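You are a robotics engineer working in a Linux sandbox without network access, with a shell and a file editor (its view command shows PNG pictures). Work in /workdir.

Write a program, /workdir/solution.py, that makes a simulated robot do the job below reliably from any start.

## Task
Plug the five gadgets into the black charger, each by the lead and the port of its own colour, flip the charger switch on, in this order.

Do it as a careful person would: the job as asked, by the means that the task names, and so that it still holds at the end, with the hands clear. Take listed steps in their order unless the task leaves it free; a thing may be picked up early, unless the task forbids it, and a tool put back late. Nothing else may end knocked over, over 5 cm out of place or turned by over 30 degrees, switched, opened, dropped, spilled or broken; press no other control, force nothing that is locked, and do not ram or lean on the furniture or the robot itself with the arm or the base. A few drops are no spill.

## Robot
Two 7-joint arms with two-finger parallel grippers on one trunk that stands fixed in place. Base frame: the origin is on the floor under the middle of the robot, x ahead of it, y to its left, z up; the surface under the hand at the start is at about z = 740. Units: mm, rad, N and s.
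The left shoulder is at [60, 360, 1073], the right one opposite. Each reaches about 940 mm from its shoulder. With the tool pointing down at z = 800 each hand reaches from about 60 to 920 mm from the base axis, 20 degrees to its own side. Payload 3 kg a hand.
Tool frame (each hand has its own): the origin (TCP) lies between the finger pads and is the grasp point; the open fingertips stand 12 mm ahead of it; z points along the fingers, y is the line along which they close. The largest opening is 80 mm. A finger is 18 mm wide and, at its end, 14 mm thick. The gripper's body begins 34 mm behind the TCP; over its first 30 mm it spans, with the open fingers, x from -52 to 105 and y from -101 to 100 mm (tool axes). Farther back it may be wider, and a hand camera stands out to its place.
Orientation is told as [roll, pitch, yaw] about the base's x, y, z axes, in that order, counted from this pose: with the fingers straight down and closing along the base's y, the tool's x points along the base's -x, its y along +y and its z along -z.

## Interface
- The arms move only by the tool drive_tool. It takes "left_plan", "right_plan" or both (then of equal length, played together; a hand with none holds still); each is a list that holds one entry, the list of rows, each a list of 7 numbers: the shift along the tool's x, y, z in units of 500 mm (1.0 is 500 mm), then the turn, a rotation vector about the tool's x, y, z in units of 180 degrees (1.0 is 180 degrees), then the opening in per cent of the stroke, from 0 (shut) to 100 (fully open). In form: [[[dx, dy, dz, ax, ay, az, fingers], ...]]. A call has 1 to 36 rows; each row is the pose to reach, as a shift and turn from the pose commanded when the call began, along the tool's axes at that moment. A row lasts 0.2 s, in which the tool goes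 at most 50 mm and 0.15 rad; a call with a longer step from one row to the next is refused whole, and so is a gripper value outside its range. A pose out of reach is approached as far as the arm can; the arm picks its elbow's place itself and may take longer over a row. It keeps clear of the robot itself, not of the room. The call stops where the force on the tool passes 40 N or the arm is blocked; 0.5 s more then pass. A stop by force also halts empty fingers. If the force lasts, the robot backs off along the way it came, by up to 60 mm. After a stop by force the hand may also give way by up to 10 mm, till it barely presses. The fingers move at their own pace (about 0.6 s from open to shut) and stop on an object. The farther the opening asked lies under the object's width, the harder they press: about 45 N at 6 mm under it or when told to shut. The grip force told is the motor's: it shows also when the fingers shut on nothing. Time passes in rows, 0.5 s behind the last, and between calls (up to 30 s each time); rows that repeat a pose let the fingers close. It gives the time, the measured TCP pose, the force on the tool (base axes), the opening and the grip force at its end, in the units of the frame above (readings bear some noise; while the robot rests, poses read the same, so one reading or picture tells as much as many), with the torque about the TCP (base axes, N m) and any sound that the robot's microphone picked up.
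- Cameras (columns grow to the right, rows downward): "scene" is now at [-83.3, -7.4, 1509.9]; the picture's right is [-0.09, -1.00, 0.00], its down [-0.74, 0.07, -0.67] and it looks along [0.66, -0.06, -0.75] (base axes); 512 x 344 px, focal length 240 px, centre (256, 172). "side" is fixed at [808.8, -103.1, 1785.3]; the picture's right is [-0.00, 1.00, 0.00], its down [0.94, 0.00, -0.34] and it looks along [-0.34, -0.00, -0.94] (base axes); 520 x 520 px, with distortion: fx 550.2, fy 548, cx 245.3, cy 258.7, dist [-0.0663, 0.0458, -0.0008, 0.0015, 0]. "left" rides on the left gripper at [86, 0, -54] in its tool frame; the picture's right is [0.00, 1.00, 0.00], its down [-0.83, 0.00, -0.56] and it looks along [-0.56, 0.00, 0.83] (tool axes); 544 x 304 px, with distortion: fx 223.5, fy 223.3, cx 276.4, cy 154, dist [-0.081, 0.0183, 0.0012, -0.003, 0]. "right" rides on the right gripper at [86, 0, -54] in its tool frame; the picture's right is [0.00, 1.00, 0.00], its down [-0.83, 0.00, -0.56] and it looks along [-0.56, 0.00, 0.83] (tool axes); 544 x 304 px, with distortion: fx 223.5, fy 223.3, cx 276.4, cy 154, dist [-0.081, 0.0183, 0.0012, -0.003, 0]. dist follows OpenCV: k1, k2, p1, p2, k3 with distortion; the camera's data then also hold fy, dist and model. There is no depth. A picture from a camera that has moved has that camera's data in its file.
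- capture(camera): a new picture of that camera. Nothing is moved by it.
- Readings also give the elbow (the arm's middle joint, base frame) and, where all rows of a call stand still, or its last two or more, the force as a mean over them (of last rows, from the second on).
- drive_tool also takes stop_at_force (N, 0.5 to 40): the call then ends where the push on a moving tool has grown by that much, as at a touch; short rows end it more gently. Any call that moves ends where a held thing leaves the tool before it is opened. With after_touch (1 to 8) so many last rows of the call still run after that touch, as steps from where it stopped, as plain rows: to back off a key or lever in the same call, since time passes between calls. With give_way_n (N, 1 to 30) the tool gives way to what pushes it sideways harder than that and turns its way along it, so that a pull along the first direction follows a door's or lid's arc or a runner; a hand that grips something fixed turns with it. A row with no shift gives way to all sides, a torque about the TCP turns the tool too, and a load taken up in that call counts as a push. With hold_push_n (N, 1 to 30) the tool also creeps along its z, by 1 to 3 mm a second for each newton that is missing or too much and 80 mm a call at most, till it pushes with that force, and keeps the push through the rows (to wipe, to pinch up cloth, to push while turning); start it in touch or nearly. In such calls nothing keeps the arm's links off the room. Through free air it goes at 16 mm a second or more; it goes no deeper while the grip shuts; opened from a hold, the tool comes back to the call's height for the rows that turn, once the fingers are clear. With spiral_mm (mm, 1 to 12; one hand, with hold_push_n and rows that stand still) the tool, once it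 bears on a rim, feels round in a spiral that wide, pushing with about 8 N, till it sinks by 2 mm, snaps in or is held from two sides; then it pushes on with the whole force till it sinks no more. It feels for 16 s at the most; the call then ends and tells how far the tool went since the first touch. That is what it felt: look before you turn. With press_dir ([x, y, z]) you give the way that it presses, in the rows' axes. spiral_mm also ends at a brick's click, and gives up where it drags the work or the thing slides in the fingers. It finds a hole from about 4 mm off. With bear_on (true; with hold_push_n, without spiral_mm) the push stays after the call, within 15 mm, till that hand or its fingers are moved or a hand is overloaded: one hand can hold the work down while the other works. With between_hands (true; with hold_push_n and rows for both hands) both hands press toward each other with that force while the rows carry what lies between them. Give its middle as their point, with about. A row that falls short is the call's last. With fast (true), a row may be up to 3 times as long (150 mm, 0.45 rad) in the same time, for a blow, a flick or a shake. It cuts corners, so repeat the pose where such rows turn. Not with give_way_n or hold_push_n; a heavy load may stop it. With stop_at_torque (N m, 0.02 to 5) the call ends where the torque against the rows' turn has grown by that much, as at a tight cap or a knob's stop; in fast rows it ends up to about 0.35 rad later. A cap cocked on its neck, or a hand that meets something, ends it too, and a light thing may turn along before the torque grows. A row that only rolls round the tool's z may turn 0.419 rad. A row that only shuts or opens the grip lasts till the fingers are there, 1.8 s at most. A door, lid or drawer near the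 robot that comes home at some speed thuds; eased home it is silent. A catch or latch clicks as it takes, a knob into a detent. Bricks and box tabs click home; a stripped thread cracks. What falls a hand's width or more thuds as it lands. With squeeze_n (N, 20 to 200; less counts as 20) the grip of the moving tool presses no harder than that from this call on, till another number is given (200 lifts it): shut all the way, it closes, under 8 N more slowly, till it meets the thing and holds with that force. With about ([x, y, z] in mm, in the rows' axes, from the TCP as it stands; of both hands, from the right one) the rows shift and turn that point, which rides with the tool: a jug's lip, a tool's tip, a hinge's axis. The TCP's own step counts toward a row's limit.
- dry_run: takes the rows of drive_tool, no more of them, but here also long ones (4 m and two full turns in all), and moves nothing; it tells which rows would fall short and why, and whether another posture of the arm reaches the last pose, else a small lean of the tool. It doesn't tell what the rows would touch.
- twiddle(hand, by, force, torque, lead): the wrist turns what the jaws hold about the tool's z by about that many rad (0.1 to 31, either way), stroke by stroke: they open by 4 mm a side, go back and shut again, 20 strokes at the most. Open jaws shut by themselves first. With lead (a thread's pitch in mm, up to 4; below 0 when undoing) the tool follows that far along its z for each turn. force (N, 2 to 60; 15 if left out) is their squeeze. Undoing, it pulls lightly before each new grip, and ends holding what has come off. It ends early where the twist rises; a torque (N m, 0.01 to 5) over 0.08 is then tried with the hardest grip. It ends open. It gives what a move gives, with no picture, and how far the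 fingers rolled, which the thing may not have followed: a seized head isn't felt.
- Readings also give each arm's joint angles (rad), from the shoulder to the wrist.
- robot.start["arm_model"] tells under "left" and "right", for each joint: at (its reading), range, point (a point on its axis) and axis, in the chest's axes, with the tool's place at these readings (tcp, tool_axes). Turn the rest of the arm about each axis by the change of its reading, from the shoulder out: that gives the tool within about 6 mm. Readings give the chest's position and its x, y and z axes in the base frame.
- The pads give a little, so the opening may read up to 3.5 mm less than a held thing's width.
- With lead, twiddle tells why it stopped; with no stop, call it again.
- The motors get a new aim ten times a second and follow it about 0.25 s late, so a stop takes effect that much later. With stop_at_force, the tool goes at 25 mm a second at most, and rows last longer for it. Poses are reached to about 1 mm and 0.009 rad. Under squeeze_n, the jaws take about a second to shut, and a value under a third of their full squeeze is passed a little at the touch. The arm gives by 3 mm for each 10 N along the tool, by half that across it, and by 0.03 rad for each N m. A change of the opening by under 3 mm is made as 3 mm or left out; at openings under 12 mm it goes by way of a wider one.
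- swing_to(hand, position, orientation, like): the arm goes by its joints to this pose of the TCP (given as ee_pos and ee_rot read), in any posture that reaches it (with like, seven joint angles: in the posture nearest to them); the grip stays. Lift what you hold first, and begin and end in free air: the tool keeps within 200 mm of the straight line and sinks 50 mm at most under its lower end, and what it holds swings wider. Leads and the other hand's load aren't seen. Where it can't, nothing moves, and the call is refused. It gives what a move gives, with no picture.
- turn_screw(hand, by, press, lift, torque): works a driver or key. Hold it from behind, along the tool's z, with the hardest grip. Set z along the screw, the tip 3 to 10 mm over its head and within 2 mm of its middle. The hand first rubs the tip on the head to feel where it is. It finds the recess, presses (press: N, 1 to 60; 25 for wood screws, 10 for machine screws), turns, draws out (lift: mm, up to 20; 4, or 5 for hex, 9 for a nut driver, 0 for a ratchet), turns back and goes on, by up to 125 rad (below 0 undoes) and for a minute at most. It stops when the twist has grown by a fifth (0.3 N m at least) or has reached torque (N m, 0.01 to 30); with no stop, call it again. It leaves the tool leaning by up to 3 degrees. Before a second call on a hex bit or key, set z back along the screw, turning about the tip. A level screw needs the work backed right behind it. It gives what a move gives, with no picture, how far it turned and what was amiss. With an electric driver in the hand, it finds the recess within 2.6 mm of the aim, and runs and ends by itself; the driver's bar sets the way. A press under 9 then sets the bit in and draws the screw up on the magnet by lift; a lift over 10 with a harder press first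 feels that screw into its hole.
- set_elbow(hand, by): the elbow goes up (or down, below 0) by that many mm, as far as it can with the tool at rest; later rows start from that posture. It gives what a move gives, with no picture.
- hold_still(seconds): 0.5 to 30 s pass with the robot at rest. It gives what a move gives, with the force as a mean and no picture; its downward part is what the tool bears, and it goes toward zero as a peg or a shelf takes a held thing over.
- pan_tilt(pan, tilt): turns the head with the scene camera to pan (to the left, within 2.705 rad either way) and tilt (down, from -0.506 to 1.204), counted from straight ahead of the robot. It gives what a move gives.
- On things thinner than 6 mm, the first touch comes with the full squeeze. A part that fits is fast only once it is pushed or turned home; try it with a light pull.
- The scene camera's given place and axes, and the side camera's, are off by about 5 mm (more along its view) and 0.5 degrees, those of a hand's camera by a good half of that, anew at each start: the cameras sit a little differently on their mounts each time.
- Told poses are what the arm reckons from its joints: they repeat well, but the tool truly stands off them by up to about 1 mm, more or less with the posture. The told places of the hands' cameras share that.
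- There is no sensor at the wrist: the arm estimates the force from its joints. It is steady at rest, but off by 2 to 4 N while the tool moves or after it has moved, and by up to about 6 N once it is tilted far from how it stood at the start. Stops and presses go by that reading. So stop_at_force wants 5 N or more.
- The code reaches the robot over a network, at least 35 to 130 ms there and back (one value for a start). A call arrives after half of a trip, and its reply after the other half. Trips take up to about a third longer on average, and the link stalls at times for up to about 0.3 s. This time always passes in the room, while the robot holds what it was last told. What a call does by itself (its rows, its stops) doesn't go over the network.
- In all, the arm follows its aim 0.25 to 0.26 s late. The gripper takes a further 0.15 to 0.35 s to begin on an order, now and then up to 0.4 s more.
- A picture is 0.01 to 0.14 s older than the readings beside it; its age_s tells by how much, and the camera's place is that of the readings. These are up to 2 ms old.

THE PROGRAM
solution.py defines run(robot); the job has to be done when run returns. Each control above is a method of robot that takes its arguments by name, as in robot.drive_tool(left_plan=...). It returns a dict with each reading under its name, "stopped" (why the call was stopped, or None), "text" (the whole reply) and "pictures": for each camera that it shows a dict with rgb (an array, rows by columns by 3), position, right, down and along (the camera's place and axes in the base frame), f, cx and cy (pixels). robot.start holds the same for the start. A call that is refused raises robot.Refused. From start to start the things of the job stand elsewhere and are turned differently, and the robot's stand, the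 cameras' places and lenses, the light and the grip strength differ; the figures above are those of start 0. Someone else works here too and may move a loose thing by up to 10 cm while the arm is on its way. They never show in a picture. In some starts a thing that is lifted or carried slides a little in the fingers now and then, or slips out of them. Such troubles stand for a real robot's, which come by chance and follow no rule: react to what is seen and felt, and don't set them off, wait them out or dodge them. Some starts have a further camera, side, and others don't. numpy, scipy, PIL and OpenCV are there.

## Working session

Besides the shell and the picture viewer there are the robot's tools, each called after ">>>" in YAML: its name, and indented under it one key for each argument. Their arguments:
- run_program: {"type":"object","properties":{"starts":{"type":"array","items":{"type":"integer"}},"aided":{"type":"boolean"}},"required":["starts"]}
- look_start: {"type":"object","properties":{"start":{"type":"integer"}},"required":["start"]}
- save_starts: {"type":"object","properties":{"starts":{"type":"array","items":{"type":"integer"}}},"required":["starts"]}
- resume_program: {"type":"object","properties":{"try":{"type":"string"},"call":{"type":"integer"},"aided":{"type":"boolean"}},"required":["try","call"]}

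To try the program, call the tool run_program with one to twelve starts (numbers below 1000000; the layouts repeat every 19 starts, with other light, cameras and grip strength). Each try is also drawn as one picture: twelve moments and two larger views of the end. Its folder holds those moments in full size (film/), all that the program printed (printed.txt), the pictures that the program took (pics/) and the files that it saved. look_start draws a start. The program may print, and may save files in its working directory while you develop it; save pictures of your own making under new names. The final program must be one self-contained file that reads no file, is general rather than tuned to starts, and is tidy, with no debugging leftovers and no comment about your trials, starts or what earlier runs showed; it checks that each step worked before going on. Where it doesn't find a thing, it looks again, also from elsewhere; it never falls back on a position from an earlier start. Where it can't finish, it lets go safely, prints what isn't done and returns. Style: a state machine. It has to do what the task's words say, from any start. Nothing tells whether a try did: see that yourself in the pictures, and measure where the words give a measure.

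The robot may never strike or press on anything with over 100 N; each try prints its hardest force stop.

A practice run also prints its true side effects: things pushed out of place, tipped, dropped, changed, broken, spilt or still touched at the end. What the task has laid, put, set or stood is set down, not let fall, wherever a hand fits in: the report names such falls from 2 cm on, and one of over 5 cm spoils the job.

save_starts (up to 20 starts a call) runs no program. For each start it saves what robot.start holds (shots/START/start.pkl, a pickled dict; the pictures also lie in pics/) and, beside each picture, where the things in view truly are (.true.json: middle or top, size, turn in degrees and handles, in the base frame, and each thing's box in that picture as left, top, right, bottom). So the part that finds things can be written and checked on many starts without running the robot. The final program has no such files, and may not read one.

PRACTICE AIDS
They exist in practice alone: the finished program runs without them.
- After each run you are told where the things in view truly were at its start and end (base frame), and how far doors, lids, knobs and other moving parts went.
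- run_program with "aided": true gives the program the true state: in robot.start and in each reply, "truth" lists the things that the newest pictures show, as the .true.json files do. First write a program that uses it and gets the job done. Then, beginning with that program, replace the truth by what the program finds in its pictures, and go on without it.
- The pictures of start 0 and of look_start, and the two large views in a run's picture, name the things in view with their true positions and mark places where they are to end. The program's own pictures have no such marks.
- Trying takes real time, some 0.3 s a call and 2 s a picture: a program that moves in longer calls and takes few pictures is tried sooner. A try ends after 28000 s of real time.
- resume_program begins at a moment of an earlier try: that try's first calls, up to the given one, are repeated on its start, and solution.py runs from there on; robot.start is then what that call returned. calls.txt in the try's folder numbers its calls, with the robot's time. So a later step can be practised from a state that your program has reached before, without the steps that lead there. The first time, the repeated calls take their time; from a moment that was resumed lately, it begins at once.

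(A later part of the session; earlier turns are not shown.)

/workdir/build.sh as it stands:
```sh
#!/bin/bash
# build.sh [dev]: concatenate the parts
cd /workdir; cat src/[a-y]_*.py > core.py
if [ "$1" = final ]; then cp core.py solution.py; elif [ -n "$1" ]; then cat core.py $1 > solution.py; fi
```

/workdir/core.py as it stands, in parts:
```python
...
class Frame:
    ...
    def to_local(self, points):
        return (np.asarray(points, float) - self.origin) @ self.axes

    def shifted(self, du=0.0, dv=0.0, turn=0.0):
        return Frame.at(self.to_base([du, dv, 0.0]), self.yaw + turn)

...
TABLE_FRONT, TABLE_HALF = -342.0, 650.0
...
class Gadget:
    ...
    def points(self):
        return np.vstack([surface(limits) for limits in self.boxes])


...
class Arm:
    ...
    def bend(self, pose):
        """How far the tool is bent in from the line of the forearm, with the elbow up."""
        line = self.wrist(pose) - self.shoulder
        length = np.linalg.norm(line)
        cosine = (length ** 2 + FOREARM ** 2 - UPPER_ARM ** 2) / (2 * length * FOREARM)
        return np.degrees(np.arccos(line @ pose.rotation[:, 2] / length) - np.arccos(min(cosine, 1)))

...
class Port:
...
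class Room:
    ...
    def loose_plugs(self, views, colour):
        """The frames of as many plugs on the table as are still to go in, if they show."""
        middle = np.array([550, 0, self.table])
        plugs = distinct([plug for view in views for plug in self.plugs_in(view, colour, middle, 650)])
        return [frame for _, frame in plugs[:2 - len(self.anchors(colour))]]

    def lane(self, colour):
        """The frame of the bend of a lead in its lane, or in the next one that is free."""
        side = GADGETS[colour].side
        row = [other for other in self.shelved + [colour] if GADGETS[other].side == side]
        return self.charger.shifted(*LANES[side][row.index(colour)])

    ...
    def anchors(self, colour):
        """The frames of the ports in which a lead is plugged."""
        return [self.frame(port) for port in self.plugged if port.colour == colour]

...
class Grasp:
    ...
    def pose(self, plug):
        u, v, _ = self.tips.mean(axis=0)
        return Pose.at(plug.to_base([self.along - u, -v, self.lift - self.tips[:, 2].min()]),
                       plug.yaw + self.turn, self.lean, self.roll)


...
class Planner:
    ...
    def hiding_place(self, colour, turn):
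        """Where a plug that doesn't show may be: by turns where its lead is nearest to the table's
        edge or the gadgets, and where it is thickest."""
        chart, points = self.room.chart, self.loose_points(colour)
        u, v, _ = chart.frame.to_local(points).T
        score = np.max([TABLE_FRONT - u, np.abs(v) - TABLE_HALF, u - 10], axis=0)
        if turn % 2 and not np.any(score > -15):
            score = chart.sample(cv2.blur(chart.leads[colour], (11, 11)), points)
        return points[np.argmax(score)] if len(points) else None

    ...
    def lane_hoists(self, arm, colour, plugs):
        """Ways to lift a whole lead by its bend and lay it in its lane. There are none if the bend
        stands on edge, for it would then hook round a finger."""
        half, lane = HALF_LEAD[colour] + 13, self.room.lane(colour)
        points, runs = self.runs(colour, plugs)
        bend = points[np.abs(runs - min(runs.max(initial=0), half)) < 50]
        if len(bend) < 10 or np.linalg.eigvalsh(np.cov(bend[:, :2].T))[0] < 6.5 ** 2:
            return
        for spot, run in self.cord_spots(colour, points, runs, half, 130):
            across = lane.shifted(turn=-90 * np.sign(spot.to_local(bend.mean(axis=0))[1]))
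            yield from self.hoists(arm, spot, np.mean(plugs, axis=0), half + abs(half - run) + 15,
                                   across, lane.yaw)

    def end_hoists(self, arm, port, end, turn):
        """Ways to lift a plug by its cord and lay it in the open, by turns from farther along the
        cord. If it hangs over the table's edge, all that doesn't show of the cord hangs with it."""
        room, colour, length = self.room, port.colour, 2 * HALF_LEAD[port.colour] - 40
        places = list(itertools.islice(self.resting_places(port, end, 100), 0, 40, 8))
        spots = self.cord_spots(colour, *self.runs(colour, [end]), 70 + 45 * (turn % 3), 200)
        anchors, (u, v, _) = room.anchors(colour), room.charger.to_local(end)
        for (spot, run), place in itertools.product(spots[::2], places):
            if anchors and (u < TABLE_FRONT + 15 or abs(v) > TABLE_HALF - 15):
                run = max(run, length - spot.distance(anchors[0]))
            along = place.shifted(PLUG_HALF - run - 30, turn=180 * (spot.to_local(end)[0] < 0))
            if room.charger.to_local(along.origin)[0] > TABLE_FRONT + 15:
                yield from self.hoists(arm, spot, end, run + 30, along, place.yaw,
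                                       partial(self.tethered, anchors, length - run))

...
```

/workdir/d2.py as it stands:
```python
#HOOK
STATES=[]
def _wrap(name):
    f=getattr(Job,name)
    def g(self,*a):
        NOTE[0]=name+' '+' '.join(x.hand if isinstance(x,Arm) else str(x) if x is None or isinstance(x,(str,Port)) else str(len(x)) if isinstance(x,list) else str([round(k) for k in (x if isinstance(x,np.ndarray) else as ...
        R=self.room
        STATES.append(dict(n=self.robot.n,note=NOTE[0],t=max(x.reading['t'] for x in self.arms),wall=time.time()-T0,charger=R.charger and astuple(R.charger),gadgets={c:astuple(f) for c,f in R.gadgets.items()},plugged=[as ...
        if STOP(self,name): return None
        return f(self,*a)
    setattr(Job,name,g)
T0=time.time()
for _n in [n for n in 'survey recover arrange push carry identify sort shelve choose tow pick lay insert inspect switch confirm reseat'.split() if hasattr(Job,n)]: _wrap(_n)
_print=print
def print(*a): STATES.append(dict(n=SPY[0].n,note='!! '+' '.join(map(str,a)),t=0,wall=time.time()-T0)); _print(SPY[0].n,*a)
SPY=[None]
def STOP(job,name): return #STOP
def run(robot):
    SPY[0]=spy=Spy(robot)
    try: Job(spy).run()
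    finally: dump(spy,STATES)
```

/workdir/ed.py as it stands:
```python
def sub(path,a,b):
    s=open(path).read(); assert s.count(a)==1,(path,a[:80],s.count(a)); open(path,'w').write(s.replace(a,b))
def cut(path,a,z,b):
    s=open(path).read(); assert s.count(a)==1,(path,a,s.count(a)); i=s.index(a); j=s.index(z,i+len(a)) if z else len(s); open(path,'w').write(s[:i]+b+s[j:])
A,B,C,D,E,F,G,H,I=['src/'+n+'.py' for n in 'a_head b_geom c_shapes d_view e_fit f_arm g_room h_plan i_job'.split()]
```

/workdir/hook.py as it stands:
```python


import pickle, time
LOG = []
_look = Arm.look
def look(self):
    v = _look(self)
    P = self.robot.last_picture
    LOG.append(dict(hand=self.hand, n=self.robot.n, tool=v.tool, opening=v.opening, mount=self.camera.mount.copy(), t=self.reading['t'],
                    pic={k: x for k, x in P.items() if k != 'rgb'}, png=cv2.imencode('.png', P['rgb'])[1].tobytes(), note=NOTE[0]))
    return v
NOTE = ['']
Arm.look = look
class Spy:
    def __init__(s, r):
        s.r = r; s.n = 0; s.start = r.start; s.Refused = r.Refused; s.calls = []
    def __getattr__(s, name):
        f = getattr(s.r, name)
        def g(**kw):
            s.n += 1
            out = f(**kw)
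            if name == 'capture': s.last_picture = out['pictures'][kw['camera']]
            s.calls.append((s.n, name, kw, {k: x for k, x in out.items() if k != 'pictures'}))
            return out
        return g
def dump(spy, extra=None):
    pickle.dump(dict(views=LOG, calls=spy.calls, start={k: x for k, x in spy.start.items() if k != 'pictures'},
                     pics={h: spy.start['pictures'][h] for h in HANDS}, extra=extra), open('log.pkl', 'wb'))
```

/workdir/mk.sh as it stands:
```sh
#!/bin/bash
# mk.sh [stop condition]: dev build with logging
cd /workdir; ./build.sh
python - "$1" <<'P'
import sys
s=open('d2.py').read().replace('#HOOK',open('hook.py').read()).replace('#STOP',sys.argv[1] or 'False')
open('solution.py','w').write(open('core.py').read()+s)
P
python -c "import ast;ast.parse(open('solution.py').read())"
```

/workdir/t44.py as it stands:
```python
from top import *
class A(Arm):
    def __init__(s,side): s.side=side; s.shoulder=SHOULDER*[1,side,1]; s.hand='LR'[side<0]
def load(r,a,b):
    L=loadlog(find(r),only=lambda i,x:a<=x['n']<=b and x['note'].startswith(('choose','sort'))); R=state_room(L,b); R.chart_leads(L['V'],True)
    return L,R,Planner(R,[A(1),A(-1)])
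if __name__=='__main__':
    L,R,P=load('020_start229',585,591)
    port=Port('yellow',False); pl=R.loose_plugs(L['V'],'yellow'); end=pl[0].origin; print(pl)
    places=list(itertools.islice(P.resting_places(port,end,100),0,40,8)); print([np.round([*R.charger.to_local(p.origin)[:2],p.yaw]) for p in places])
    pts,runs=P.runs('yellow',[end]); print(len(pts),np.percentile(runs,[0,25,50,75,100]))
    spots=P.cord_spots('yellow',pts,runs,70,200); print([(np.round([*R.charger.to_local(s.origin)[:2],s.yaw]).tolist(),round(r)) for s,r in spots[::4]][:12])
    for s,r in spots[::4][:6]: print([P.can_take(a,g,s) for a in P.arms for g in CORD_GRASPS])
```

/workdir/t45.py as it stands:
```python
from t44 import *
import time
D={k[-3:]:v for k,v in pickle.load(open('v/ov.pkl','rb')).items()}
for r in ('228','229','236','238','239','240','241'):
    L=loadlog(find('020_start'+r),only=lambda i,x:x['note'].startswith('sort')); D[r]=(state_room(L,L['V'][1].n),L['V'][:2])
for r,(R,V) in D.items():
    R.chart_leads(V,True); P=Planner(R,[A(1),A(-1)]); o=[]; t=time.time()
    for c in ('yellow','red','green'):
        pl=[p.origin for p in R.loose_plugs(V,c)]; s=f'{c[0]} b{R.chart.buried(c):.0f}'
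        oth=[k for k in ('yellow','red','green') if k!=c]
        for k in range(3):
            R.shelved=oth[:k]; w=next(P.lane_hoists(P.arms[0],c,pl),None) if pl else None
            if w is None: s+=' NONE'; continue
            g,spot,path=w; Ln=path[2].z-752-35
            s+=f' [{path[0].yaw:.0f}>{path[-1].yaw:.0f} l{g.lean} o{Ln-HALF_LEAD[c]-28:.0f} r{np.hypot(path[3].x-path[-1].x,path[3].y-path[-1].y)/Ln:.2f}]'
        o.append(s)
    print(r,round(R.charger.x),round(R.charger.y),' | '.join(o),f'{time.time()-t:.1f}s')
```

View /workdir/v/a.png

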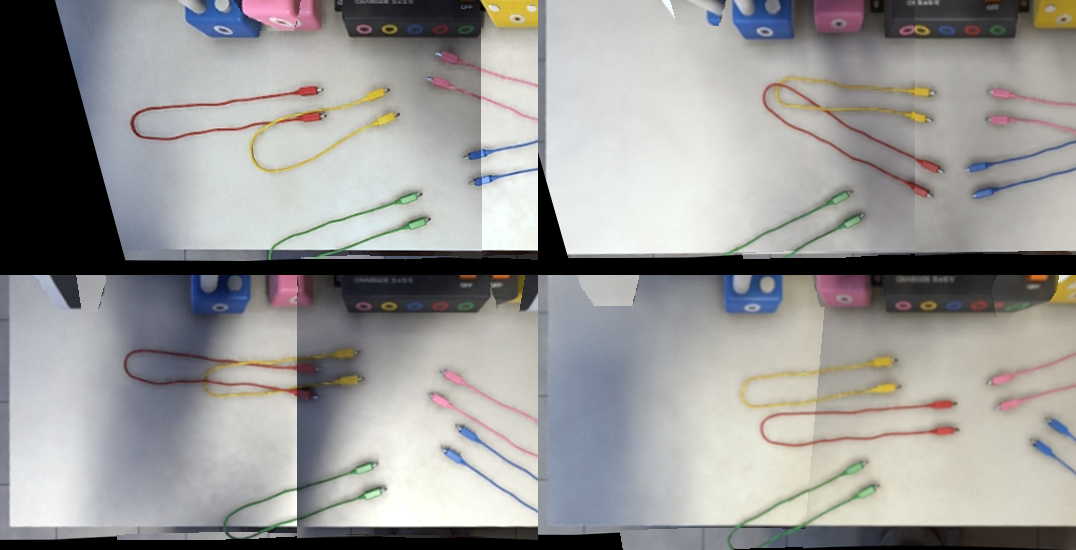

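```bash
cd /workdir; cat > e4.py <<'P'
from ed import *
sub(H,'''        if len(bend) < 10 or np.linalg.eigvalsh(np.cov(bend[:, :2].T))[0] < 6.5 ** 2:
            return
''','''        if len(bend) < 10 or (np.linalg.eigvalsh(np.cov(bend[:, :2].T))[0] < 6.5 ** 2
                              and not self.room.at_edge(bend).any()):
            return
''')
sub(H,'''            across = lane.shifted(turn=-90 * np.sign(spot.to_local(bend.mean(axis=0))[1]))
''','''            across = lane.shifted(turn=-np.copysign(90, spot.to_local(points.mean(axis=0))[1]))
''')
sub(G,'''    def lane(self, colour):''','''    def at_edge(self, points):
        u, v, _ = self.charger.to_local(points).T
        return (u < TABLE_FRONT + 15) | (np.abs(v) > TABLE_HALF - 15)

    def lane(self, colour):''')
sub(H,'''        anchors, (u, v, _) = room.anchors(colour), room.charger.to_local(end)
''','''        anchors = room.anchors(colour)
''')
sub(H,'if anchors and (u < TABLE_FRONT + 15 or abs(v) > TABLE_HALF - 15):','if anchors and room.at_edge(end):')
sub(H,'not np.any(score > -15)','not self.room.at_edge(points).any()')
P
python e4.py; ./build.sh; python t45.py | cut -d'|' -f3 | head -20; cat > t47.py <<'P'
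from t44 import *
import time
for r,a,b,port,seen in (('020_start229',585,591,Port('yellow',False),1),('020_start229',893,902,Port('yellow',False),1),('020_start233',936,954,Port('green',False),0),('020_start233',998,1012,Port('green',False),0)):
    L,R,P=load(r,a,b)
    for turn in (0,1,2):
        end=R.loose_plugs(L['V'],port.colour)[0].origin if seen else P.hiding_place(port.colour,turn)
        for arm in P.arms:
            t=time.time(); w=next(P.end_hoists(arm,port,end,turn),None)
            print(r[-3:],turn,arm.hand,R.charger.to_local(end)[:2].round(),w and [R.charger.to_local(p.position).round().astype(int).tolist() for p in [w[0].pose(w[1])]+w[2]],f'{time.time()-t:.1f}')
P
python t47.py
```

```text
 g b2 [-15>94 l0 o6 r1.00] [-15>98 l0 o6 r1.00] [-195>-77 l0 o6 r1.00] 3.5s
 g b0 [0>94 l0 o12 r1.00] [0>98 l0 o12 r1.00] [0>103 l0 o12 r1.00] 2.4s
 g b0 [-60>94 l0 o13 r1.00] [-60>98 l0 o13 r1.00] [-195>-77 l0 o12 r1.00] 5.3s
 g b5 [-30>94 l0 o1 r1.00] [-30>98 l0 o1 r1.00] [-30>103 l0 o1 r1.00] 2.7s
 g b0 [-75>94 l0 o76 r1.00] [-90>-82 l0 o78 r1.00] [-90>-77 l0 o78 r1.00] 2.6s
 g b17 [-45>94 l0 o1 r1.00] [-45>98 l0 o1 r1.00] [-45>103 l0 o1 r1.00] 2.6s
 g b0 [-60>94 l0 o109 r0.70] [-60>98 l0 o109 r0.70] [-60>103 l0 o109 r0.85] 4.0s
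 g b0 [0>94 l0 o10 r1.00] [0>98 l0 o10 r1.00] [-180>-77 l0 o10 r1.00] 2.4s
 g b0 [-0>94 l0 o6 r1.00] [-0>98 l0 o6 r1.00] [-0>103 l0 o6 r1.00] 2.6s
 g b15 [-75>94 l0 o13 r1.00] [-45>98 l0 o6 r1.00] [-195>-77 l0 o11 r1.00] 2.7s
 g b0 [-30>94 l0 o6 r1.00] [-30>98 l0 o6 r1.00] [-195>-77 l0 o10 r1.00] 3.6s
 g b4 [0>94 l0 o11 r1.00] [0>98 l0 o11 r1.00] [0>103 l0 o11 r1.00] 2.4s
 g b0 [0>94 l0 o4 r1.00] [0>98 l0 o4 r1.00] [0>103 l0 o4 r1.00] 2.4s
 g b0 [-60>94 l15 o34 r0.99] [-60>98 l0 o32 r1.00] [-60>103 l0 o32 r1.00] 2.4s
 g b26 [-15>94 l0 o8 r1.00] [-15>98 l0 o8 r1.00] [-195>-77 l0 o8 r1.00] 2.4s
 g b0 [0>94 l0 o7 r1.00] [0>98 l0 o7 r1.00] [0>103 l0 o7 r1.00] 2.4s
 g b0 [-60>94 l0 o91 r0.85] [-60>98 l0 o91 r0.85] NONE 2.7s
229 0 L [  4. 353.] None 3.2
229 0 R [  4. 353.] None 0.7
229 1 L [  4. 353.] None 3.3
229 1 R [  4. 353.] None 0.7
229 2 L [  4. 353.] None 3.4
229 2 R [  4. 353.] None 0.9
229 0 L [-45. 297.] [[-74, 244, 12], [-72, 247, 38], [-67, 256, 75], [-59, 271, 138], [-147, -71, 138], [-177, -29, 75], [-194, -4, 38], [-199, 3, 27]] 0.8
229 0 R [-45. 297.] [[-78, 242, 15], [-77, 244, 41], [-70, 254, 77], [-59, 271, 141], [-147, -71, 141], [-179, -26, 77], [-197, 0, 41], [-202, 8, 30]] 0.6
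229 1 L [-45. 297.] [[-151, 177, 12], [-150, 178, 87], [-132, 167, 170], [-90, 135, 213], [-106, -41, 213], [-184, 28, 170], [-231, 78, 87], [-243, 93, 27]] 0.5
229 1 R [-45. 297.] [[-151, 177, 12], [-150, 178, 87], [-132, 167, 170], [-90, 135, 213], [-106, -41, 213], [-184, 28, 170], [-231, 78, 87], [-243, 93, 27]] 0.5
229 2 L [-45. 297.] [[-151, 177, 12], [-150, 178, 87], [-132, 167, 170], [-90, 135, 213], [-106, -41, 213], [-184, 28, 170], [-231, 78, 87], [-243, 93, 27]] 0.5
229 2 R [-45. 297.] [[-151, 177, 12], [-150, 178, 87], [-132, 167, 170], [-90, 135, 213], [-106, -41, 213], [-184, 28, 170], [-231, 78, 87], [-243, 93, 27]] 0.5
233 0 L [-333.   28.] [[-264, 13, 12], [-252, 9, 85], [-214, -6, 165], [-140, -32, 237], [-85, -196, 237], [-189, -197, 165], [-250, -166, 85], [-266, -154, 27]] 0.5
233 0 R [-333.   28.] [[-264, 13, 12], [-252, 9, 85], [-214, -6, 165], [-140, -32, 237], [-85, -196, 237], [-189, -197, 165], [-250, -166, 85], [-266, -154, 27]] 0.5
233 1 L [-333.   28.] [[-225, -5, 12], [-203, -12, 103], [-120, -38, 200], [-119, -39, 201], [-72, -178, 201], [-111, -135, 200], [-207, -123, 103], [-232, -113, 27]] 0.5
233 1 R [-333.   28.] [[-225, -5, 12], [-203, -12, 103], [-120, -38, 200], [-119, -39, 201], [-72, -178, 201], [-111, -135, 200], [-207, -123, 103], [-232, -113, 27]] 0.5
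233 2 L [-333.   28.] [[-191, -23, 12], [-152, -33, 119], [-100, -46, 168], [-100, -45, 168], [-65, -157, 168], [-95, -118, 168], [-156, -102, 119], [-195, -97, 27]] 0.5
233 2 R [-333.   28.] [[-191, -23, 12], [-152, -33, 119], [-100, -46, 168], [-100, -45, 168], [-65, -157, 168], [-95, -118, 168], [-156, -102, 119], [-195, -97, 27]] 0.5
233 0 L [-333.   15.] [[-264, 4, 12], [-251, 0, 86], [-211, -15, 167], [-140, -37, 235], [-69, -204, 235], [-147, -160, 167], [-180, -113, 86], [-189, -99, 27]] 0.5
233 0 R [-333.   15.] [[-264, 4, 12], [-251, 0, 86], [-211, -15, 167], [-140, -37, 235], [-69, -204, 235], [-147, -160, 167], [-180, -113, 86], [-189, -99, 27]] 0.6
233 1 L [-333.   15.] [[-221, -15, 12], [-196, -22, 106], [-116, -44, 194], [-116, -44, 194], [-80, -166, 194], [-116, -107, 194], [-203, -74, 106], [-216, -61, 27]] 0.6
233 1 R [-333.   15.] [[-221, -15, 12], [-196, -22, 106], [-116, -44, 194], [-116, -44, 194], [-80, -166, 194], [-116, -107, 194], [-203, -74, 106], [-216, -61, 27]] 0.6
233 2 L [-333.   15.] [[-181, -33, 12], [-136, -43, 124], [-95, -52, 159], [-95, -51, 159], [-71, -144, 159], [-98, -87, 159], [-138, -55, 124], [-181, -38, 27]] 0.6
233 2 R [-333.   15.] [[-181, -33, 12], [-136, -43, 124], [-95, -52, 159], [-95, -51, 159], [-71, -144, 159], [-98, -87, 159], [-138, -55, 124], [-181, -38, 27]] 0.6
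```

```bash
cd /workdir; ./mk.sh ""; cp -r src src_v21
```

```text
(no output)
```

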